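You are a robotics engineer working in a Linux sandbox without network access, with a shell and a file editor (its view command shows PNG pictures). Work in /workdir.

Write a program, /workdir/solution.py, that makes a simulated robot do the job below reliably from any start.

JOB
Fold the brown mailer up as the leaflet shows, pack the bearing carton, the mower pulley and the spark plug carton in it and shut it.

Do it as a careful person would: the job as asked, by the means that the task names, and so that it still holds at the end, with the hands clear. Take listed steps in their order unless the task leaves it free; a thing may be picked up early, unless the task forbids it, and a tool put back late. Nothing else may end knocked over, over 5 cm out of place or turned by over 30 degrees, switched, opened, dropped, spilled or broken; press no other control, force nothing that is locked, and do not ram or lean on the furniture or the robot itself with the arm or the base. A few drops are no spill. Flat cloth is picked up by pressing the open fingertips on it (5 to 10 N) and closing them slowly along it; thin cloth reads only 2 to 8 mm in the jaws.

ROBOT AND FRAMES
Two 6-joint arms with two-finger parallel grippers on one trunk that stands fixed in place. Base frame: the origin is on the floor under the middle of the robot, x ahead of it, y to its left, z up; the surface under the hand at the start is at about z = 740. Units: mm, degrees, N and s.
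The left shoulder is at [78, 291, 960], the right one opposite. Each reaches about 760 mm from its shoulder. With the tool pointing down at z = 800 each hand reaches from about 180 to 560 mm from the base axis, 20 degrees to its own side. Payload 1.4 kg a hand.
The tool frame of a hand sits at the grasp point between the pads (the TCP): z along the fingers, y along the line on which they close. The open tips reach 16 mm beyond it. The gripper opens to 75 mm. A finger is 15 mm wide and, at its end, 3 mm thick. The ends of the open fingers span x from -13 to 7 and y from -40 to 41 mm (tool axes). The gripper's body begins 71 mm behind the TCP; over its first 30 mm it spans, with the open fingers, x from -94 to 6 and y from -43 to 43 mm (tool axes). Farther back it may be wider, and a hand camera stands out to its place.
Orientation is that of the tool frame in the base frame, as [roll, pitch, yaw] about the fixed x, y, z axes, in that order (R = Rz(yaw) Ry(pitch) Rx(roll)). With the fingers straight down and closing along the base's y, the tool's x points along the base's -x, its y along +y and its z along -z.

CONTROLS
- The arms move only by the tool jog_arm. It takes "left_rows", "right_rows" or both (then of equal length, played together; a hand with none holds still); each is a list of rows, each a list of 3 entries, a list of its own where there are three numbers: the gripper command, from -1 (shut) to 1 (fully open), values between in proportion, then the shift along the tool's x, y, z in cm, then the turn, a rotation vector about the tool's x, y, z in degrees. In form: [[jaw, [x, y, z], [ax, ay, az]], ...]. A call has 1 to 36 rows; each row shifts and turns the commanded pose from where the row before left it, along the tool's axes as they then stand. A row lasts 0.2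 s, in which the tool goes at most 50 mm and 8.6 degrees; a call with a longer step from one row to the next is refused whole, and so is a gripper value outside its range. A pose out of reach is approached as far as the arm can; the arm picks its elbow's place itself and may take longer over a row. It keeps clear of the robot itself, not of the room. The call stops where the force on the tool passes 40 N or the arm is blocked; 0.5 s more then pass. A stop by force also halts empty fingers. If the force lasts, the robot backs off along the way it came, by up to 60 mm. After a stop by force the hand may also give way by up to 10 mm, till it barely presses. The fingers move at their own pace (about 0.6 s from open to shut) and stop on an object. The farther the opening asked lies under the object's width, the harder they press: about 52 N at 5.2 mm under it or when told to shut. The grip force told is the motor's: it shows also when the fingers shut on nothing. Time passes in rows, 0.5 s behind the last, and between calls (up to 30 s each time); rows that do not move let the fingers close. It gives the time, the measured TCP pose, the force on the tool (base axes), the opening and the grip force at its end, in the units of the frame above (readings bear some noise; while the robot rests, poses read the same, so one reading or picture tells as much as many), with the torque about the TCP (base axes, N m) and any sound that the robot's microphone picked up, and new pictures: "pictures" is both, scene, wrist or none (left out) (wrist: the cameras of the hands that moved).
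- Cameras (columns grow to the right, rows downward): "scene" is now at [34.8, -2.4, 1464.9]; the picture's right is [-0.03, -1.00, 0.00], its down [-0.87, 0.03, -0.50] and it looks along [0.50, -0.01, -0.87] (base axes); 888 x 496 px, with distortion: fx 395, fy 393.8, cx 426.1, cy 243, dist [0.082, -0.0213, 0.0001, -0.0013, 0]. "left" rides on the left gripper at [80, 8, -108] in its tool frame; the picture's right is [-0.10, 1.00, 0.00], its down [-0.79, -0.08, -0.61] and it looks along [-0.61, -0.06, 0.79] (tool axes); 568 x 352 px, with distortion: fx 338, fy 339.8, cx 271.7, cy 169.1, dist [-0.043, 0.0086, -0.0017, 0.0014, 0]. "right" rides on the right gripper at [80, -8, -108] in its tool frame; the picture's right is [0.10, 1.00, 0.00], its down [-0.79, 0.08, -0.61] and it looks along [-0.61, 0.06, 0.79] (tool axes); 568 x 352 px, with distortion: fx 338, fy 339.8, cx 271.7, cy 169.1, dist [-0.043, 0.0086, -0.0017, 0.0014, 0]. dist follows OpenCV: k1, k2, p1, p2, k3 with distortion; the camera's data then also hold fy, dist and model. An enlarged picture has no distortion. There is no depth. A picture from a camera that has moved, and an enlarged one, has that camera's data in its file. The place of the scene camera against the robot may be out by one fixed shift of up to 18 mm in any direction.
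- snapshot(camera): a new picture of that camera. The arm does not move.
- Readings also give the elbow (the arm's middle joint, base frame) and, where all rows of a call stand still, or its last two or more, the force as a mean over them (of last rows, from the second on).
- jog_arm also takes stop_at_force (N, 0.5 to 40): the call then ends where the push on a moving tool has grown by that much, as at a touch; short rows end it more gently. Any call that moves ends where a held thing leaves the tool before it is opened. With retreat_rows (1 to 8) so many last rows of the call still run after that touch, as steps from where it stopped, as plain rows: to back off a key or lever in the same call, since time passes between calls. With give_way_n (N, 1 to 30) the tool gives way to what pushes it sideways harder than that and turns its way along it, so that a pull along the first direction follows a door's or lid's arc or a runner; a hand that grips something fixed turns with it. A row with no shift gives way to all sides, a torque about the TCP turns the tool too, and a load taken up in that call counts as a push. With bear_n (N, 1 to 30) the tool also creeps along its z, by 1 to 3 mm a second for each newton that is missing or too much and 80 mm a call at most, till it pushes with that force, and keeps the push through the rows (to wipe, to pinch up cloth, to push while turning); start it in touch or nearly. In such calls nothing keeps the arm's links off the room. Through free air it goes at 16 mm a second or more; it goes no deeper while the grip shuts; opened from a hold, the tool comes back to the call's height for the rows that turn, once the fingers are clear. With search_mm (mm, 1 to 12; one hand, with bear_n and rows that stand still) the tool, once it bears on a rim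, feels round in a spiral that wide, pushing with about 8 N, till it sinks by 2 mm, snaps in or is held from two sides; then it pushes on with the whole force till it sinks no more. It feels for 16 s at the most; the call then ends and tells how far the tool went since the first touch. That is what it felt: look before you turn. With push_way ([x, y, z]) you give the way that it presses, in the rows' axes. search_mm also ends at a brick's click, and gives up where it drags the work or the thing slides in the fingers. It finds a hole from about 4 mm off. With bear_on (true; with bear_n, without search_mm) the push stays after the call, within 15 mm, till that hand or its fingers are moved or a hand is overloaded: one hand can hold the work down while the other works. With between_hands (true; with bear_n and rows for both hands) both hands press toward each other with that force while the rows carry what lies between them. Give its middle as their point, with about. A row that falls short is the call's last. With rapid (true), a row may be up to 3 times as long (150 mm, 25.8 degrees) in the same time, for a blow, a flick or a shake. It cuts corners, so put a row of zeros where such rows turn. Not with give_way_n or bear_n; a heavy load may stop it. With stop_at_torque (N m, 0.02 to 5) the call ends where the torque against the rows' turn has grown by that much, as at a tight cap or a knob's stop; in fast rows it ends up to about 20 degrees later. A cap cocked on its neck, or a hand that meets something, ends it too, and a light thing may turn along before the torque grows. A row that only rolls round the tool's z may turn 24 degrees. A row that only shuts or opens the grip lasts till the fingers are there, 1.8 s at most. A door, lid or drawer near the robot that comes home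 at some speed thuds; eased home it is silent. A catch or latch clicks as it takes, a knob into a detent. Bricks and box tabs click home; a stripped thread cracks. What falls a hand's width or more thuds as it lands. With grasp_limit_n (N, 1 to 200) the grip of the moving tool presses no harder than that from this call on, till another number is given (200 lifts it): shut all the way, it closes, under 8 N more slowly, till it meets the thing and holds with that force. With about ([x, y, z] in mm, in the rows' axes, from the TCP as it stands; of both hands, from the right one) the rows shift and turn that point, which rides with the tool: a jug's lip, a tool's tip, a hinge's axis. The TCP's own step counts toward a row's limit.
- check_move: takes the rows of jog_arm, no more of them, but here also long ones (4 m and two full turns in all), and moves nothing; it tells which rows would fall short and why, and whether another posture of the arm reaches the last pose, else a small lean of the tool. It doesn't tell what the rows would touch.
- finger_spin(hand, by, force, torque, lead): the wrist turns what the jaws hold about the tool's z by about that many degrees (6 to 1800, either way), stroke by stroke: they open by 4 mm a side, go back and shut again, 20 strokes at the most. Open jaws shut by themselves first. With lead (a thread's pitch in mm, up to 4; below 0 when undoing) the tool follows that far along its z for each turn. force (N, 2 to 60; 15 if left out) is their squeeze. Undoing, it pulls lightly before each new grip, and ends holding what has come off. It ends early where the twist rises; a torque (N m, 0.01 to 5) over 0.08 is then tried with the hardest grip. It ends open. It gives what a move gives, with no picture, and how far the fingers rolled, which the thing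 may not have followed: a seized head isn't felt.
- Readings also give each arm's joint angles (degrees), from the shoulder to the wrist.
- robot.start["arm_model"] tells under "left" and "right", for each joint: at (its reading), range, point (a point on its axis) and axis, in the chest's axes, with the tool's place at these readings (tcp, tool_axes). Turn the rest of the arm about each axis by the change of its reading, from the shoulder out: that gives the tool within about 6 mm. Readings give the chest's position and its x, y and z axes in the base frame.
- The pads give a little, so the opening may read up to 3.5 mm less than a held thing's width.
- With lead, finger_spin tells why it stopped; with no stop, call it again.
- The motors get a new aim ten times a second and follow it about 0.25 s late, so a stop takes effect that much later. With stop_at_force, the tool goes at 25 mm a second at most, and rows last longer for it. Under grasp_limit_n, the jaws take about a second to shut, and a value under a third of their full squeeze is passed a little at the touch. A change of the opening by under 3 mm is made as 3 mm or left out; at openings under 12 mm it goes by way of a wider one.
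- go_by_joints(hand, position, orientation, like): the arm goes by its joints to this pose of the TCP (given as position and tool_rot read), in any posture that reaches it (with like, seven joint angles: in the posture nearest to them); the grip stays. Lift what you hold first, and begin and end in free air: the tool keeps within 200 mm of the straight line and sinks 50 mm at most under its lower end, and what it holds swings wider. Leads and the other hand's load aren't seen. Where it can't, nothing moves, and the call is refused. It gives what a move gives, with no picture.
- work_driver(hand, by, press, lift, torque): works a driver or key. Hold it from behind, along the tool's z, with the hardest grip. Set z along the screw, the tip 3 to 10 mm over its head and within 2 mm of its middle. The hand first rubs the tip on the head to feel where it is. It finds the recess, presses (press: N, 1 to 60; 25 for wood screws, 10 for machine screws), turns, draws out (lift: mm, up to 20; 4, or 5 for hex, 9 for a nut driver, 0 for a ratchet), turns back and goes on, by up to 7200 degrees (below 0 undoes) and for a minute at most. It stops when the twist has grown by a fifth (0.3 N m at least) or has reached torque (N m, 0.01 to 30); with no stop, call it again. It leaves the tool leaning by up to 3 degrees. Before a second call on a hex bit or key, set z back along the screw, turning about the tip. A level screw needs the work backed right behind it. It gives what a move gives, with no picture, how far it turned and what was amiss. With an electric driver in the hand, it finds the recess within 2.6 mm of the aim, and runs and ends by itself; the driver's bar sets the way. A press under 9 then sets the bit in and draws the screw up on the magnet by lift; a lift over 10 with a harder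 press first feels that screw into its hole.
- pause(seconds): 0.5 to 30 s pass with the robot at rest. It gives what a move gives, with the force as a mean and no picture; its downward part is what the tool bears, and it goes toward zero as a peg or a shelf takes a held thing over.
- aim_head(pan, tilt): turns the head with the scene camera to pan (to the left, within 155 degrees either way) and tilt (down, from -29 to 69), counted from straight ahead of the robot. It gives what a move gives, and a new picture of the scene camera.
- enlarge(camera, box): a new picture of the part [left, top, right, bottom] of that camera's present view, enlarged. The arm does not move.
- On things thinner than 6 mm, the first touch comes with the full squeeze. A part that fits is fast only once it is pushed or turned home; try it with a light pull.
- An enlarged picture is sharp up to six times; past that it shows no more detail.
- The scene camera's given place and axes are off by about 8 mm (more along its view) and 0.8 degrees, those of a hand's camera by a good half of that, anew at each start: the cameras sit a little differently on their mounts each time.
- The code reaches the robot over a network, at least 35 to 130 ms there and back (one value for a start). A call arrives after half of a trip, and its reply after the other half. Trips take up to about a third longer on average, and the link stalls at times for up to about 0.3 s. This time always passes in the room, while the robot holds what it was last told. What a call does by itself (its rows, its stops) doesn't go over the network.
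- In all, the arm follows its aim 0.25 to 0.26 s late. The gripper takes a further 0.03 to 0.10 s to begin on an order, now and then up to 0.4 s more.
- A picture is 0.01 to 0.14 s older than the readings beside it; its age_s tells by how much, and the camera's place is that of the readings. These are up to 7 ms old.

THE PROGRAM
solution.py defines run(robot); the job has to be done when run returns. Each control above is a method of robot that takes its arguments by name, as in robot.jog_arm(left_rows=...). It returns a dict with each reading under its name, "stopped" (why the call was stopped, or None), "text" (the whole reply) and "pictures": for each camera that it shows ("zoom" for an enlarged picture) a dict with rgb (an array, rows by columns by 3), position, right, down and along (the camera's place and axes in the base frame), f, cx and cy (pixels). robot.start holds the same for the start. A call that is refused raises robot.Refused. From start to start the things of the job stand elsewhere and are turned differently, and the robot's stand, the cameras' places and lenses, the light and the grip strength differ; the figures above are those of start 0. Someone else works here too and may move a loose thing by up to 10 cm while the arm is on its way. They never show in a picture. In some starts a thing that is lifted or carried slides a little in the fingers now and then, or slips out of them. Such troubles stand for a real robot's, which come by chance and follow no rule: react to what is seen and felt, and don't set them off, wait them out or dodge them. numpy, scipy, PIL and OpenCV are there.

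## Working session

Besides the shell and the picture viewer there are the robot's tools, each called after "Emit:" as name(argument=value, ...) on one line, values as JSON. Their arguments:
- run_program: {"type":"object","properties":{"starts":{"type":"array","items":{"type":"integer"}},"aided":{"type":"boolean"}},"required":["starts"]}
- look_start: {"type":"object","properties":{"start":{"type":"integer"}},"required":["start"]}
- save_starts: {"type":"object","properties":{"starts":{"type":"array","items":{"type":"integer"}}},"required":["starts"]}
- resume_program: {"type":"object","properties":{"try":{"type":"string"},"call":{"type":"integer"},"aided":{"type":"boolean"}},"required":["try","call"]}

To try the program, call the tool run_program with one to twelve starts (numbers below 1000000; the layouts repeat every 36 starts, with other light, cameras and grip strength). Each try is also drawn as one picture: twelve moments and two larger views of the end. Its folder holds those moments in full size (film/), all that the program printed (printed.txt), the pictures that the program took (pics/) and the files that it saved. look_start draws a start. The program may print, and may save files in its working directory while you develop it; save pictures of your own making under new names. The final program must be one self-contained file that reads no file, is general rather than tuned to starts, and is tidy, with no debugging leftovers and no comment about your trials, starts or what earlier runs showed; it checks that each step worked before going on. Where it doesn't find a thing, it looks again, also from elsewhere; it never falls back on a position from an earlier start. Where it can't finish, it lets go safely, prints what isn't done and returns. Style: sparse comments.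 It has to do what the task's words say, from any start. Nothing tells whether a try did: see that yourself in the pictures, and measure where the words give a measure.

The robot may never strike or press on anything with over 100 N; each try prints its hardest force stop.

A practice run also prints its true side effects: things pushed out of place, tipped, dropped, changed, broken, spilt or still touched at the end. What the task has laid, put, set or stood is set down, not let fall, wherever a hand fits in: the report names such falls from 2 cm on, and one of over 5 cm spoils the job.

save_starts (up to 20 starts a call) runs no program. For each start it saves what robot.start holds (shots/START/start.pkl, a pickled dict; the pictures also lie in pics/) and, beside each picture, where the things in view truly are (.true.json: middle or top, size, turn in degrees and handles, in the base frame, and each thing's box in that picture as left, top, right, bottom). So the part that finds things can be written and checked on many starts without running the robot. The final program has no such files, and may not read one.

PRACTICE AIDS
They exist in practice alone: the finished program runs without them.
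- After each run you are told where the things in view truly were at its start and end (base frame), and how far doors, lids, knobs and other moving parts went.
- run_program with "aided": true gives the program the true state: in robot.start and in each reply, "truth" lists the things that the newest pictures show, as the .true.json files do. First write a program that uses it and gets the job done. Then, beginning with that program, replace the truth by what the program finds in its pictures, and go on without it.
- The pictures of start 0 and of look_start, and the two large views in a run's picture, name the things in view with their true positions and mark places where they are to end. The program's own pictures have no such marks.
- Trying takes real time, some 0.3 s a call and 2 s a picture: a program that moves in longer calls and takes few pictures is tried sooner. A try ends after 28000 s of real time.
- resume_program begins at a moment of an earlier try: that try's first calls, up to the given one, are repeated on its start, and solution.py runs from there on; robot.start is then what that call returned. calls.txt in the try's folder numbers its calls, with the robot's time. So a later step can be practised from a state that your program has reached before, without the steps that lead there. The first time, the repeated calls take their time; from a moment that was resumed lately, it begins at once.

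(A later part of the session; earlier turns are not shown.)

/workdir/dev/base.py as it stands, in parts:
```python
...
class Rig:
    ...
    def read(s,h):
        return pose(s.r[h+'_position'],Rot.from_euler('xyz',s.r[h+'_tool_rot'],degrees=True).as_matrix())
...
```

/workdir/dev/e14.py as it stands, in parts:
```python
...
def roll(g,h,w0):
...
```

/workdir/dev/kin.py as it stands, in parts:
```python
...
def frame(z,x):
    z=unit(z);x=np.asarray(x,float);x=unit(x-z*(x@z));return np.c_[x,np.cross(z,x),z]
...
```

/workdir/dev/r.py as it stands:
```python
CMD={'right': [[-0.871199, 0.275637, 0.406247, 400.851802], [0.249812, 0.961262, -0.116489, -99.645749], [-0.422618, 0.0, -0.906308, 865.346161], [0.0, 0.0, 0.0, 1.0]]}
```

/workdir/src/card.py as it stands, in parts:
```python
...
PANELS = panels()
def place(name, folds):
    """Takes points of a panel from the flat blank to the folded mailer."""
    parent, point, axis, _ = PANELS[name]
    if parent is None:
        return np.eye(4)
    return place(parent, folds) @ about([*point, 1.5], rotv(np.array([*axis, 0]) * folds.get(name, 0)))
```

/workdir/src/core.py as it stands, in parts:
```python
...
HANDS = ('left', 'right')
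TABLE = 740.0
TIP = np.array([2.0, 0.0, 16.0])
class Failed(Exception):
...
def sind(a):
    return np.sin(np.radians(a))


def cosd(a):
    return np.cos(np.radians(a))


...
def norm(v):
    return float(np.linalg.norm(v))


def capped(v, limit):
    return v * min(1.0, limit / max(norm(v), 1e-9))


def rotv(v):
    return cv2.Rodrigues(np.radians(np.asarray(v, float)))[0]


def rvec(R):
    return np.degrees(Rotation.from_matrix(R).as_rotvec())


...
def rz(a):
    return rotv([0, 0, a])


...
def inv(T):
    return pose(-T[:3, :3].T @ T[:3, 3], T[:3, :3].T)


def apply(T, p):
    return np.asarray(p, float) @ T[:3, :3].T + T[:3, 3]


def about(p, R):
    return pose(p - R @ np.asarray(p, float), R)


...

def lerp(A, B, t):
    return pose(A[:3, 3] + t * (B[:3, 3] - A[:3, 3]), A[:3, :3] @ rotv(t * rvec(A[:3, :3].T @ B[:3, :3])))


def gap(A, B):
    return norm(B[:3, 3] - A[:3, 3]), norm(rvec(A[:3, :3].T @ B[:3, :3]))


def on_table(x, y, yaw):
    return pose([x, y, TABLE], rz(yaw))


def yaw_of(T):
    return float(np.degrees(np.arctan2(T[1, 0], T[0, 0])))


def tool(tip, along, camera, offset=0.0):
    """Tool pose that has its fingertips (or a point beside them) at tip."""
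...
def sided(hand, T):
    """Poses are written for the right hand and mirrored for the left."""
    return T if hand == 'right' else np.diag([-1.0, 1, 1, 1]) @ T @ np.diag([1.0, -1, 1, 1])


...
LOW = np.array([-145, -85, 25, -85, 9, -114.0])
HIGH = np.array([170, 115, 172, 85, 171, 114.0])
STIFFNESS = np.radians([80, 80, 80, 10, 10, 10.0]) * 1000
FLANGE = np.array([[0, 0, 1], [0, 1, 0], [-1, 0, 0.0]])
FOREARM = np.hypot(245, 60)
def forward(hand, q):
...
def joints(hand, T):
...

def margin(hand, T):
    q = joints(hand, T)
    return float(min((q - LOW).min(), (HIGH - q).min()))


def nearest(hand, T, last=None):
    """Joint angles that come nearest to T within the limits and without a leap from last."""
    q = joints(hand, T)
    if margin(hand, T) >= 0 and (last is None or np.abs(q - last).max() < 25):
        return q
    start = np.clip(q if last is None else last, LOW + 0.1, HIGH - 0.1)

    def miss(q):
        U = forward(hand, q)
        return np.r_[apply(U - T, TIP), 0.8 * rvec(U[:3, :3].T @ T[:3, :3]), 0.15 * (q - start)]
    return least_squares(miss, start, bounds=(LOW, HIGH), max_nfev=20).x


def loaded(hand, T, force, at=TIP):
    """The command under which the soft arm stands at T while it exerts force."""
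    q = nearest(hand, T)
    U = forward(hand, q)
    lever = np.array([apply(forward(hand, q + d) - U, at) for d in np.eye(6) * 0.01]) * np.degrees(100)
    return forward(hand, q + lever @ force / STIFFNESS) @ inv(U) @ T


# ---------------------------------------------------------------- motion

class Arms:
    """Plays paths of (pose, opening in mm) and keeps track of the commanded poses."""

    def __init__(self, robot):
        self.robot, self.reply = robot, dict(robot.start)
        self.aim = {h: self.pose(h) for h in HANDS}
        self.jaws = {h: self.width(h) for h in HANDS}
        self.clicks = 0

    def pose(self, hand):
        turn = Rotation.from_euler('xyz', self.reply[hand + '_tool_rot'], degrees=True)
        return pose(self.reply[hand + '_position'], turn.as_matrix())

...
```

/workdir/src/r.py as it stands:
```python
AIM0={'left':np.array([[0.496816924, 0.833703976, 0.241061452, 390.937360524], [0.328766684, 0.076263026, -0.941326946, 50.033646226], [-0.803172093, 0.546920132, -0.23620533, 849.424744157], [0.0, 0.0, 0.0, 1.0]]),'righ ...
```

View /workdir/pics/m.png

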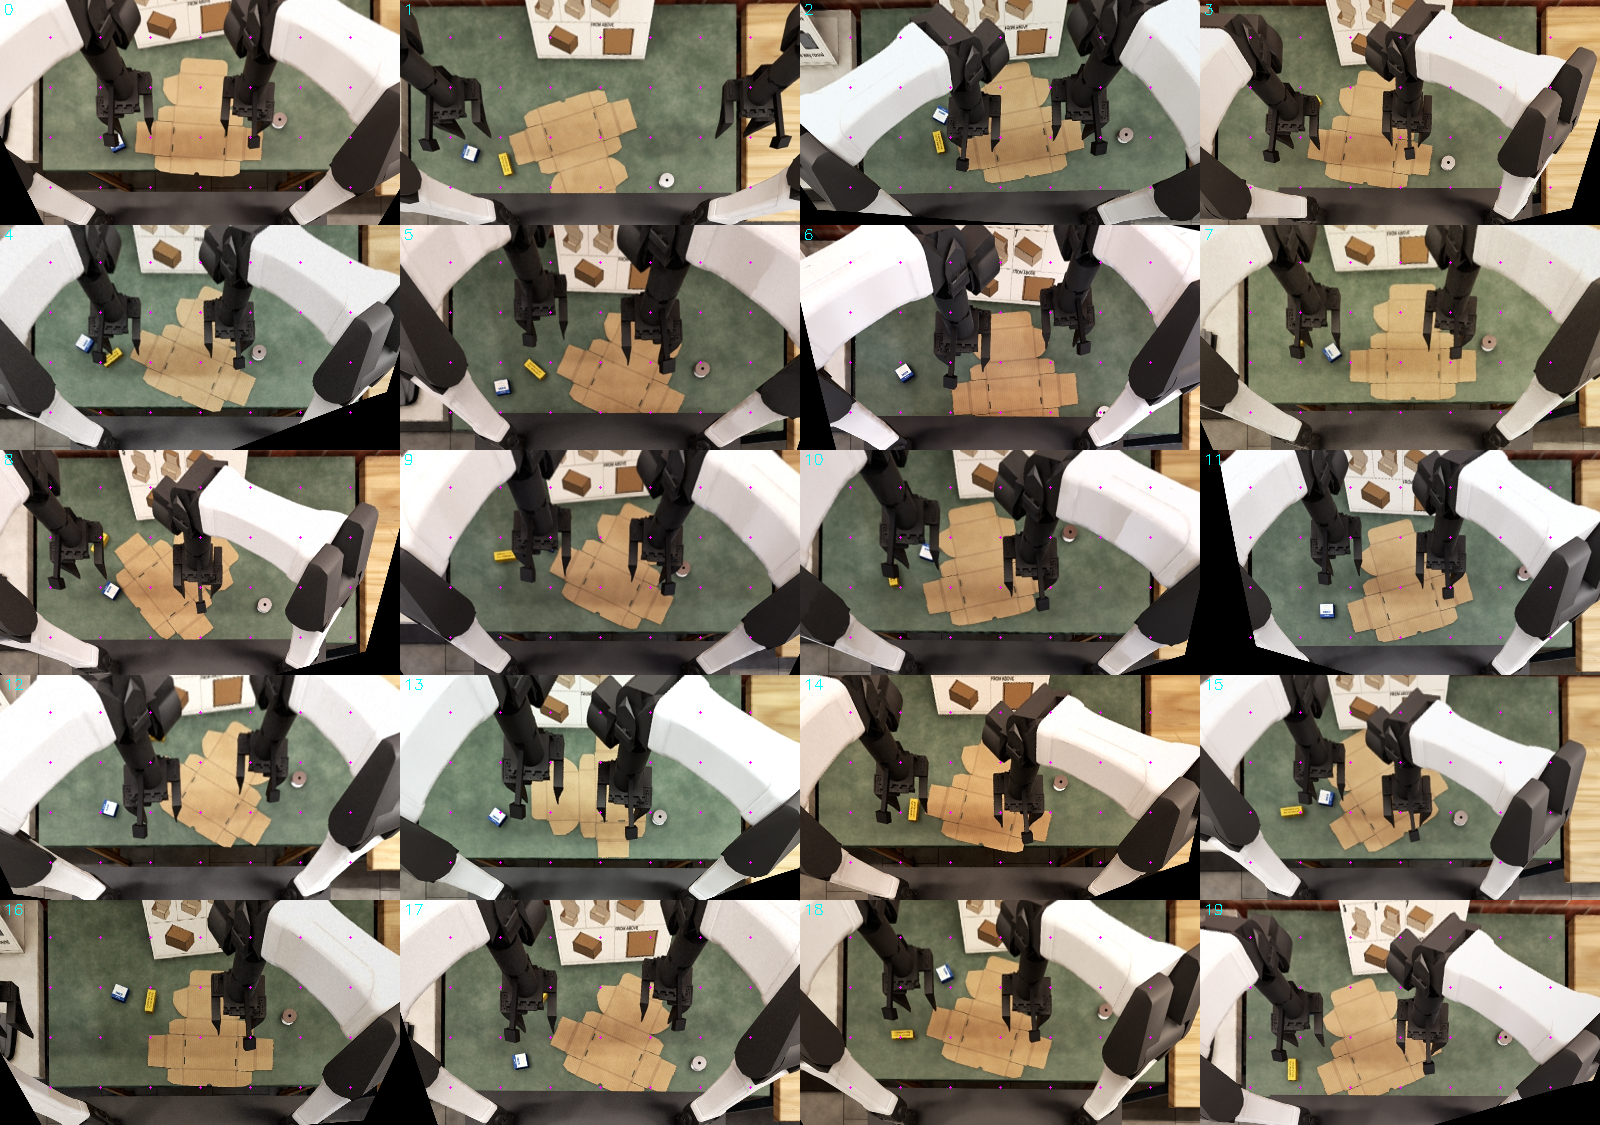

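```bash
cd /workdir && mkdir -p src/old && cp src/core.py src/old/core.py && mv src/j?.py src/r.py src/old/ && python3 - <<'E'
s=open('src/core.py').read()
head=s[:s.index('def margin(hand, T):')]
head=head.replace('''def lerp(A, B, t):''','''def nudge(x):
    return pose(x[:3], rotv(x[3:6]))


def lerp(A, B, t):''')
new='''def margin(hand, T):
    q = joints(hand, T)
    return float(min((q - LOW).min(), (HIGH - q).min()))


def sag(q):
    """Degrees by which the gears give under the arm's own weight."""
    wrist = 1.5 * cosd(q[1] + q[2] + q[3] - 90)
    elbow = wrist + 4.9 * cosd(q[1] + q[2] - 104)
    return np.array([0, 0.07 * (elbow + 8.5 * sind(q[1])), 0.09 * elbow, 0.45 * wrist, 0, 0])


def nearest(hand, T, last=None, shift=0.0):
    """Joint angles that come nearest to T within the limits and without a leap from last."""
    q, low, high = joints(hand, T), LOW + shift, HIGH + shift
    if (q > low).all() and (q < high).all() and (last is None or np.abs(q - last).max() < 25):
        return q
    start = np.clip(q if last is None else last, low + 0.1, high - 0.1)

    def miss(q):
        U = forward(hand, q)
        return np.r_[apply(U - T, TIP), 0.8 * rvec(U[:3, :3].T @ T[:3, :3]), 0.15 * (q - start)]
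    return least_squares(miss, start, bounds=(low, high), max_nfev=20).x


def loaded(hand, T, force, at=TIP):
    """The command under which the soft arm stands at T while it exerts force."""
    q = nearest(hand, T)
    U = forward(hand, q)
    lever = np.array([apply(forward(hand, q + d) - U, at) for d in np.eye(6) * 0.01]) * np.degrees(100)
    return forward(hand, q + lever @ force / STIFFNESS) @ inv(U) @ T


# ---------------------------------------------------------------- motion

class Arms:
    """Plays paths of (true pose, opening in mm), allowing for the joints' offsets and lag."""

    def __init__(self, robot):
        self.robot, self.reply = robot, dict(robot.start)
        self.zero = {h: np.zeros(6) for h in HANDS}
        self.trim = {h: np.zeros(6) for h in HANDS}
        self.sent = {h: (self.angles(h), self.reading(h)) for h in HANDS}
        self.jaws = {h: self.width(h) for h in HANDS}
        self.clicks = 0

    def reading(self, hand):
        turn = Rotation.from_euler('xyz', self.reply[hand + '_tool_rot'], degrees=True)
        return pose(self.reply[hand + '_position'], turn.as_matrix())

    def angles(self, hand):
        return np.delete(self.reply[hand + '_joint angles'], 2)

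    def width(self, hand):
        return self.reply[hand + '_grip_width']

    def true(self, hand, q):
        return q + self.zero[hand] + sag(q)

    def pose(self, hand):
        return forward(hand, self.true(hand, self.angles(hand)))

    def tip(self, hand):
        return apply(self.pose(hand), TIP)

    def wanted(self, hand):
        return self.true(hand, self.sent[hand][0] - self.trim[hand])

    def aim(self, hand):
        return forward(hand, self.wanted(hand))

    def call(self, name, **args):
        reply = getattr(self.robot, name)(**args)
        self.reply.update(reply)
        self.clicks += sum(line.count('click') for line in reply['text'].split('\\n') if line.startswith('heard'))
        return reply

    def wait(self, seconds):
        self.call('pause', seconds=seconds)

    def drive(self, steps, **options):
        """Runs steps of {hand: (joint command, opening)}. Returns False if it could not go all the way."""
        setbacks = 0
        while steps and setbacks < 6:
            batch, passed, last = [], [], {h: self.sent[h][0] for h in HANDS}
            for i, step in enumerate(steps):
                gaps = [gap(forward(h, last[h]), forward(h, q)) for h, (q, _) in step.items()]
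                n = int(max(max(d / 44, a / 8) for d, a in gaps)) + 1
                for k in range(1, n + 1):
                    batch.append({h: (last[h] + (q - last[h]) * k / n, jaws) for h, (q, jaws) in step.items()})
                    passed.append(i + (k == n))
                last.update({h: q for h, (q, _) in step.items()})
                if len(batch) >= 36:
                    break
            batch, sent = batch[:36], [dict(self.sent)]
            rows = {h + '_rows': [] for h in batch[0]}
            for step in batch:
                sent.append({**sent[-1], **{h: (q, forward(h, q)) for h, (q, _) in step.items()}})
                for h, (_, self.jaws[h]) in step.items():
                    D = inv(sent[-2][h][1]) @ sent[-1][h][1]
                    rows[h + '_rows'].append([float(np.clip(self.jaws[h] / 37.5 - 1, -1, 1)),
                                              capped(D[:3, 3] / 10, 4.99).tolist(), capped(rvec(D[:3, :3]), 8.59).tolist()])
            reply = self.call('jog_arm', **rows, **options)
            done, self.sent = len(batch), sent[-1]
            short = re.search(r'can: rows? (\\d+)', reply['text'])
            if reply['stopped']:
                held = {h: (self.sent[h][0], self.jaws[h]) for h in HANDS}
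                self.sent = {h: (self.angles(h), self.reading(h)) for h in HANDS}
                row = re.search(r'row (\\d+)', reply['stopped'])
                if 'left the tool' not in reply['stopped'] or not row:
                    return False
                done, setbacks = int(row[1]) - 1, setbacks + 1
                steps = [{**held, **step} for step in steps]
            elif short:
                done, setbacks = int(short[1]), setbacks + 1
                self.sent = {h: sent[done - (h + ' hand out of reach' in reply['text'])][h] for h in HANDS}
                done = min(done + 2, len(batch))
            steps = steps[passed[done - 1] if done else 0:]
        return not steps

    def play(self, paths, **options):
        count, steps, last = max(map(len, paths.values())), [], {h: self.wanted(h) for h in paths}
        for i in range(count):
            steps.append({})
            for h, path in paths.items():
                T, jaws = path[min(i, len(path) - 1)]
                q = last[h] = nearest(h, T, last[h], self.zero[h])
                steps[-1][h] = q - self.zero[h] - sag(q - self.zero[h]) + self.trim[h], jaws
        return self.drive(steps, **options)

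    def line(self, hand, goals, jaws=None, mm=35, deg=7):
        A, path = self.aim(hand), []
        for B in goals if isinstance(goals, list) else [goals]:
            d, a = gap(A, B)
            n = int(max(d / mm, a / deg)) + 1
            path += [(lerp(A, B, (i + 1) / n), self.jaws[hand] if jaws is None else jaws) for i in range(n)]
            A = B
        return path

    def move(self, goals, jaws=None, mm=35, deg=7, **options):
        return self.play({h: self.line(h, T, jaws, mm, deg) for h, T in goals.items()}, **options)

    def travel(self, goals, jaws=None, settle=True, **options):
        """Through free air: the tips go straight, the wrist turns the way that its joints allow."""
        paths = {}
        for h, stops in goals.items():
            A, qa, paths[h] = self.aim(h), self.wanted(h), []
            self.trim[h] = np.zeros(6)
            for B in stops if isinstance(stops, list) else [stops]:
                qb = nearest(h, B, None, self.zero[h])
                B = forward(h, qb)
                n = int(max(gap(A, B)[0] / 38, norm((qb - qa)[3:]) / 7.5)) + 1
                for t in np.linspace(0, 1, n + 1)[1:]:
                    R = forward(h, qa + t * (qb - qa))[:3, :3]
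                    tip = apply(A + t * (B - A), TIP)
                    paths[h].append((pose(tip - R @ TIP, R), self.jaws[h] if jaws is None else jaws))
                A, qa = B, qb
        done = self.play(paths, **options)
        if done and settle:
            self.settle(goals)
        return done

    def settle(self, hands):
        """Takes out the lag of hands that rest in free air; later paths keep the correction."""
        for _ in range(2):
            step = {}
            for h in hands:
                if norm(apply(self.aim(h), TIP) - self.tip(h)) > 1.5 or gap(self.aim(h), self.pose(h))[1] > 1.2:
                    q = self.sent[h][0] - self.trim[h]
                    self.trim[h] = np.clip(self.trim[h] + 0.8 * (q - self.angles(h)), -LAG, LAG)
                    step[h] = q + self.trim[h], self.jaws[h]
            if step:
                self.drive([step])

    def grip(self, hands, jaws=0.0, rows=3, **options):
        return self.drive([{h: (self.sent[h][0], jaws) for h in hands}] * rows, **options)


'''
head=head.replace("FLANGE = ","LAG = np.array([1.2, 1.5, 1.5, 3, 3, 3])\nFLANGE = ",1)
open('src/core.py','w').write(head+new)
E
cat > src/see.py <<'E'
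# ---------------------------------------------------------------- sight

CELL = 4.0
GRID = np.stack(np.meshgrid(np.arange(0, 1000, CELL), np.arange(-800, 800, CELL), indexing='ij'), -1)


def ramp(x, low, high):
    return np.clip((x - low) / (high - low), 0, 1)


def sample(image, pixels):
    flat = pixels.reshape(-1, 2).astype(np.float32)
    flat = np.r_[flat, np.zeros((256 - len(flat) % 256, 2), np.float32)].reshape(-1, 256, 2)
    return cv2.remap(image, flat, None, cv2.INTER_LINEAR).ravel()[:pixels.size // 2].reshape(pixels.shape[:-1])


class View:
    """A picture without distortion, its camera, and what each pixel looks like."""

    def __init__(self, picture):
        axes = np.c_[picture['right'], picture['down'], picture['along']]
        self.pose = pose(picture['position'], Rotation.from_matrix(axes).as_matrix())
        self.focus = np.array([picture['f'], picture.get('fy', picture['f'])])
        self.centre = np.array([picture['cx'], picture['cy']])
        K = np.diag([*self.focus, 1.0])
        K[:2, 2] = self.centre
        self.rgb = cv2.undistort(picture['rgb'], K, np.array(picture.get('dist', np.zeros(5)), float))
        r, g, b = cv2.split(np.log(cv2.GaussianBlur(self.rgb.astype(np.float32), (0, 0), 0.7) + 8))
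        # Colours are told by how they differ from the green table's, whatever the light.
        green = (r - g < 0.02) & (g - b > 0.05) & (g > 3.9)
        usual = [np.median(c[green]) for c in (r - g, g - b, g)] if green.sum() > 2000 else [-0.07, 0.19, 4.8]
        red, yellow, light = self.red, self.yellow, self.light = r - g - usual[0], g - b - usual[1], g - usual[2]
        self.table = ramp(red, 0.2, 0.06) * ramp(yellow, -0.2, -0.1) * ramp(light, -1.7, -1.3)
        self.card = (ramp(red, 0.06, 0.2) * ramp(yellow - np.maximum(0, 0.6 * red - 0.15), -0.04, 0.05)
                     * ramp(yellow - red, 0.35, 0.25) * ramp(light, -1.4, -1.0))
        self.behind = np.maximum(self.table, ramp(light, 0.2, 0.35) * ramp(yellow, 0.06, 0.0))

    def project(self, points, camera=None):
        p = apply(inv(self.pose if camera is None else camera), points)
        return p[..., :2] / np.maximum(p[..., 2:], 15) * self.focus + self.centre

    def from_above(self, image, z=TABLE):
        return sample(image, self.project(np.dstack([GRID, np.full(GRID.shape[:2], z)])))

    def cast(self, points, z=TABLE):
        """Where points seem to lie on the level z, in cells of the grid."""
        eye = self.pose[:3, 3]
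        return ((eye + (points - eye) * (z - eye[2]) / (points[:, 2:] - eye[2]))[:, :2] - GRID[0, 0])[:, ::-1] / CELL


def dotted(outline, step=5.0):
    corners = np.array(outline, float)
    return np.concatenate([np.linspace(a, b, int(norm(b - a) / step) + 2)[:-1]
                           for a, b in zip(corners, np.roll(corners, -1, 0))])


def slab(outline, heights, step=5.0):
    dots = dotted(outline, step)
    return np.array([np.c_[dots, np.full(len(dots), w)] for w in heights])


RIMS = {name: slab(panel[3], (0.0, 3.0)) for name, panel in PANELS.items()}
CUTS = np.cumsum([len(ring) for rings in RIMS.values() for ring in rings])[:-1]


def rims(folds):
    """Dots round both faces of all panels, in the mailer's frame."""
    return np.concatenate([apply(place(name, folds), rings).reshape(-1, 3) for name, rings in RIMS.items()])


def shadow(dots, cuts, shape):
    mask = np.zeros(shape, np.uint8)
    for ring in np.split(np.int32(np.clip(dots, -5000, 5000) * 8), cuts):
        cv2.fillPoly(mask, [ring], 1, shift=3)
    return mask


def stencil(dots, cuts, band):
    """+1 inside the outline and -1 in a band round it, and the cell of its corner."""
    corner = np.floor(dots.min(0)) - band - 1
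    mask = shadow(dots - corner, cuts, tuple(np.int32(dots.max(0) - corner)[::-1] + band + 2))
    wide = cv2.dilate(mask, cv2.getStructuringElement(cv2.MORPH_ELLIPSE, (2 * band + 1,) * 2))
    return np.float32(2.0 * mask - wide), corner


def search(view, image, dots, cuts, start, turns, reach, band=5, z=TABLE):
    """The pose near start at which the outline of dots covers most of image, and how well (up to 1)."""
    above, best = view.from_above(image, z), (start, -1.0)
    for turn in turns:
        T = start @ pose([0, 0, 0], rz(turn))
        kernel, corner = stencil(view.cast(apply(T, dots), z), cuts, band)
        score = cv2.filter2D(above, -1, kernel, anchor=(0, 0), borderType=cv2.BORDER_CONSTANT) / np.abs(kernel).sum()
        shift = GRID - GRID[0, 0] - corner[::-1] * CELL
        score[(np.abs(shift) > reach).any(-1)] = -1
        cell = np.unravel_index(score.argmax(), score.shape)
        if score[cell] > best[1]:
            best = pose([*shift[cell], 0]) @ T, float(score[cell])
    return best


def match(inner, outer, dots, cuts, reach):
    """Pairs dots on the drawn outline with edges from inner to outer: (which, normals, places, of how many)."""
    mask = np.float32(shadow(dots, cuts, inner.shape))
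    way = np.concatenate([np.roll(ring, -1, 0) - np.roll(ring, 1, 0) for ring in np.split(dots, cuts)])
    normal = way[:, ::-1] * [1, -1] / (np.linalg.norm(way, axis=1, keepdims=True) + 1e-6)
    side = sample(mask, dots - 1.6 * normal) - sample(mask, dots + 1.6 * normal)
    normal *= np.sign(side)[:, None]
    framed = (dots > 4).all(1) & (dots < np.array(mask.shape[::-1]) - 5).all(1)
    index = np.flatnonzero((np.abs(side) > 0.75) & framed & (sample(mask, dots + 5 * normal) < 0.1))
    steps = np.arange(-reach - 5, reach + 5.1, 0.5)
    line = dots[index, None] + steps[:, None] * normal[index, None]
    a, b = sample(inner, line).cumsum(1), sample(outer, line).cumsum(1)
    score = (a[:, 10:-10] - a[:, :-20] + b[:, 20:] - b[:, 10:-10]) / 20
    best = np.argmax(score - 0.15 * np.abs(steps[10:-10]) / reach, 1)
    good = (score[np.arange(len(index)), best] > 0.68) & (best > 0) & (best < score.shape[1] - 1)
    places = (dots[index] * normal[index]).sum(1) + steps[10 + best] + 0.25
    return index[good], normal[index][good], places[good], len(index)


def align(images, draw, cuts, spread, reaches=(24, 16, 10, 6, 4, 3)):
    """The x for which draw(x), dots for each (inner, outer) image, lies on the edges, and the share that does."""
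    spread = np.asarray(spread, float)
    x = np.zeros(len(spread))
    for reach in reaches:
        pairs = [match(*image, dots, cuts, reach) for image, dots in zip(images, draw(x))]

        def miss(x):
            return np.concatenate([(dots[i] * n).sum(1) - p for dots, (i, n, p, _) in zip(draw(x), pairs)])
        first = miss(x)
        J = np.array([(miss(x + d) - first) / 0.1 for d in np.eye(len(x)) * 0.1]).T
        step = np.zeros(len(x))
        for soft in reach / np.array([1, 2, 3, 3, 3]):
            weight = 0.1 / (1 + ((first + J @ step) / soft) ** 2) ** 2 / max(soft / 2, 1)
            step = -np.linalg.solve(J.T * weight @ J + np.diag(spread ** -2), J.T * weight @ first + x / spread ** 2)
        x = x + step
    return x, (np.abs(miss(x)) < 2).sum() / max(1, sum(p[3] for p in pairs))


def fingertips(views):
    """Pixels of the two open fingertips, which stay dark in all of a hand's pictures."""
    _, labels, stats, _ = cv2.connectedComponentsWithStats(np.uint8(np.max([v.rgb.max(2) for v in views], 0) < 100))
    dark, middle, tips = (stats[:, 4] > 3000)[labels] & (labels > 0), int(views[0].centre[0]), []
    for left in (middle - 135, middle + 30):
        rows, columns = np.nonzero(dark[70:, left:left + 105])
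        if not len(rows):
            raise Failed('the hand cameras do not show the fingers')
        top = rows < rows.min() + 3
        tips.append([left + columns[top].mean(), 68.5 + rows[top].mean()])
    return np.array(tips)


def calibrate(scene, shots, M):
    """Fits the flat blank's pose, the scene camera, and each hand's camera and joint offsets to all pictures.

    shots[hand] lists (view, joint readings, tool reading).
    """
    ends, flat, mounts = np.array([[3.3, -39.3, 16], [3.3, 39.3, 16]]), rims({}), {}
    for h in HANDS:
        views = [s[0] for s in shots[h]]
        nominal = inv(shots[h][0][2]) @ views[0].pose
        nominal[:3, 3] = np.mean([(inv(T) @ v.pose)[:3, 3] for v, _, T in shots[h]], 0)
        tips = fingertips(views)
        fit = least_squares(lambda x: (views[0].project(ends, nominal @ pose(x)) - tips).ravel(), np.zeros(3))
        mounts[h] = nominal @ pose(fit.x)

    def unpack(x):
        hands = {h: (y[:6], pose(y[6:9]) @ about(TIP, rotv(y[9:])) @ mounts[h]) for h, y in zip(HANDS, x[9:].reshape(2, 12))}
        return M @ pose([*x[:2], 0], rz(x[2])), nudge(x[3:9]), hands

    def draw(x):
        blank, fix, hands = unpack(x)
        dots = apply(blank, flat)
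        return [scene.project(dots, scene.pose @ fix)] + [
            v.project(dots, forward(h, q + hands[h][0] + sag(q)) @ hands[h][1]) for h in HANDS for v, q, _ in shots[h]]
    views = [scene] + [s[0] for h in HANDS for s in shots[h]]
    spread = [30, 30, 3, 12, 12, 16, 0.8, 0.8, 0.8] + 2 * [1, 1, 1.2, 3, 3, 4, 0.4, 0.4, 0.4, 0.5, 0.5, 0.5]
    x, share = align([(v.card, v.behind) for v in views], draw, CUTS, spread, (50, 40, 30, 20, 12, 8, 5, 4))
    return *unpack(x), share


E
cat > src/job.py <<'E'
# ---------------------------------------------------------------- the job

FRONT = np.array([0.0, -1, 0])
OUTWARD = np.array([1.0, 0, 0])
HOME = on_table(380, 0, -90)


def leaning(lean, tilt):
    """The fingers' direction for a hand that leans outward and tilts towards the front."""
    return np.array([-sind(lean) * cosd(tilt), sind(tilt), -cosd(lean) * cosd(tilt)])


def finger(u, v, w, lean=0.0, tilt=25.0, offset=0.0, camera=FRONT):
    return tool([u, v, w], leaning(lean, tilt), camera, offset)


class Job(Arms):

    def __init__(self, robot):
        super().__init__(robot)
        self.fix, self.mounts = np.eye(4), {}
        self.M, self.folds = HOME, {}

    def at(self, hand, T):
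        return self.M @ sided(hand, T)

    def park(self, hands=HANDS, u=300, v=-40, jaws=None):
        self.travel({h: HOME @ sided(h, finger(u, v, 190, 10, 10)) for h in hands}, jaws, settle=False)

    # ------------------------------------------------------------ looking

    def view(self, points):
        """An enlarged scene picture that holds the points."""
        pixels = self.wide.project(points, self.wide.pose @ self.fix)
        low = np.maximum(pixels.min(0) - 12, 0)
        high = np.minimum(pixels.max(0) + 12, self.wide.card.shape[::-1])
        view = View(self.call('enlarge', camera='scene', box=[*map(int, low), *map(int, high)])['pictures']['zoom'])
        view.pose = view.pose @ self.fix
        return view

    def turn_head(self, pan, tilt):
        self.wide = View(self.call('aim_head', pan=pan, tilt=tilt)['pictures']['scene'])

    def fit(self, view, M, folds, free):
        def unpack(x):
            return M @ pose([*x[:2], 0], rz(x[2])), {**folds, **{n: folds.get(n, 0) + a for n, a in zip(free, x[3:])}}

        def draw(x):
            T, angles = unpack(x)
            return [view.project(apply(T, rims(angles)))]
        x, share = align([(view.card, view.behind)], draw, CUTS, [40, 40, 15, *free.values()])
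        return *unpack(x), share

    def find_blank(self):
        for u, pan, tilt in ((440, 0, 60), (500, 0, 66), (500, 0, 54)):
            self.park(u=u, v=-80, jaws=75)
            self.turn_head(pan, tilt)
            M, _ = search(self.wide, self.wide.card - self.wide.behind, rims({}), CUTS, HOME, range(0, 360, 5), 320)
            view = self.view(apply(M, rims({})))
            self.M, _, share = self.fit(view, M, {}, {})
            if share > 0.6:
                return view
        raise Failed('the flat mailer was not found')

    def calibrate(self):
        """The hands look at the flat blank from several postures, which shows where they truly are."""
        for _ in range(3):
            self.fix, self.zero = np.eye(4), {h: np.zeros(6) for h in HANDS}
            scene, shots = self.find_blank(), {h: [] for h in HANDS}
            centre = apply(self.M, [0, 50, 0])
            N = on_table(np.clip(centre[0] - 50, 360, 420), np.clip(centre[1], -70, 70), -90)
            for T in (finger(150, -40, 130, 10, 0), finger(150, 60, 65, 12, 0), finger(185, -70, 60, 42, 0),
                      finger(170, 0, 90, 58, 15), finger(120, 0, 100, 0, 27),
                      finger(130, 0, 110, 15, 5, camera=OUTWARD), finger(200, 0, 80, 30, 25, camera=OUTWARD)):
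                self.travel({h: N @ sided(h, T) for h in HANDS}, settle=False)
                for h in HANDS:
                    shots[h].append((View(self.call('snapshot', camera=h)['pictures'][h]), self.angles(h), self.reading(h)))
            self.park(u=440, v=-80)
            again, _, share = self.fit(self.view(apply(self.M, rims({}))), self.M, {}, {})
            if share > 0.6 and gap(again, self.M)[0] < 2 and gap(again, self.M)[1] < 1:
                self.M, self.fix, hands, share = calibrate(scene, shots, self.M)
                self.zero, self.mounts = ({h: hands[h][k] for h in HANDS} for k in (0, 1))
                print('cal %.2f' % share, *self.zero.values(), self.fix[:3, 3], rvec(self.fix[:3, :3]))  #D
                if share > 0.4:
                    return
        raise Failed('the cameras could not be matched with the hands')


E
cat > src/dbg.py <<'E'
import pickle
np.set_printoptions(precision=1,suppress=True,linewidth=200)
LOG=[];LAST={};TRUE={}
NM={'front wall':'front','back wall':'back','lid':'lid','tuck flap':'tuck'}
for _s in HANDS:NM.update({_s+' front ear':_s+' front ear',_s+' back ear':_s+' back ear',_s+' lid wing':_s+' wing',_s+' outer wall':_s+' outer',_s+' wall top':_s+' top',_s+' inner wall':_s+' inner'})
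_call=Arms.call
def _logged(s,name,**k):
    r=_call(s,name,**k)
    x=[l for l in r['text'].split('\n') if l and not l.startswith(('left_','right_','clock','chest','head pan','stops so far')) and 'cx and cy' not in l and 'joints allow' not in l and l!='taken' and name not in('enlarge','aim_head')]
    if x:print(' >>',' | '.join(x).replace('out of reach, approached as far as the arm can','OOR').replace('; the commanded pose is now the measured one','').replace(' (1 is at the shoulder)','')[:130])
    for t in r.get('truth',[]):TRUE[t['name'].replace('brown mailer ','')]=t
    LOG.append(dict(name=name,clock=s.reply['clock'],pose={h:s.pose(h) for h in HANDS},width={h:s.width(h) for h in HANDS},truth=dict(TRUE),M=getattr(s,'M',None),folds=dict(getattr(s,'folds',{}))))
    return r
Arms.call=_logged
def true_pose():
    m=TRUE['brown mailer'];return on_table(*m['centre'][:2],m['yaw'])
def true_folds():return {NM[n]:t['now'] for n,t in TRUE.items() if n in NM}
def short(n):return ''.join(w[0] for w in n.split()) if ' ' in n else n
def I(a):return ','.join('%.0f'%x for x in a).replace('-0','0')
def note(s,tag,hands='',shot=True):
    aided='truth' in s.robot.start
    if shot and aided:s.call('snapshot',camera='scene')
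    o='%s #%d %.0fs'%(tag,len(LOG)+N0,s.reply['clock']);M=s.M
    if aided:
        m=TRUE['brown mailer'];M=true_pose();o+=' (%s/%d)'%(I([*m['centre'][:2],m['centre'][2]-741,m['yaw']]),m['tilt'])
    for h in HANDS:
        if h[0] in hands:o+=' %s[%s e%s w%.0f]'%(h[0].upper(),I(apply(inv(M),s.tip(h))),I(M[:3,:3].T@apply(s.pose(h)-s.aim(h),TIP)),s.width(h))
    for n,a in sorted(true_folds().items()):
        if abs(LAST.get(n,0)-a)>=2.5:LAST[n]=a;o+=' %s=%.0f'%(short(n),a)
    print(o);STATES[len(LOG)+N0]=pickle.dumps({k:v for k,v in s.__dict__.items() if k not in('robot','reply','wide')})
    pickle.dump((LOG,STATES),open('log.pkl','wb'))
def seen(s,share,free=()):
    if 'brown mailer' not in TRUE:return print('  saw',I([*s.M[:2,3],yaw_of(s.M)]),'%.2f'%share,*['%s=%.0f'%(short(n),s.folds[n]) for n in free])
    D=inv(true_pose())@s.M;F=true_folds()
    print('  saw err %.1f,%.1f,%.1f %.2f'%(*D[:2,3],yaw_of(D),share),*['%s=%.0f/%.0f'%(short(n),s.folds[n],F.get(n,-99)) for n in free])
STATES={};N0=0
Arms.note=note;Arms.seen=seen
E
cat > src/b.sh <<'E'
#!/bin/bash
# b.sh [main]  -> debug build with the given main file; b.sh final -> final build
cd /workdir/src
if [ "$1" = final ]; then cat core.py card.py see.py job.py main.py | grep -v '#D$' > ../solution.py
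else cat core.py card.py see.py job.py dbg.py $(for f in "${@:-main}"; do echo $f.py; done) > ../solution.py; fi
python3 -m py_compile ../solution.py
E
cat > src/m1.py <<'E'
def run(robot):
    g=Job(robot);g.calibrate();g.seen(1)
    v=g.view(np.array([[x,y,TABLE] for x in(180,760) for y in(-560,560)]));g.note('cal',shot=0)
E
src/b.sh m1
```

```text
(no output)
```

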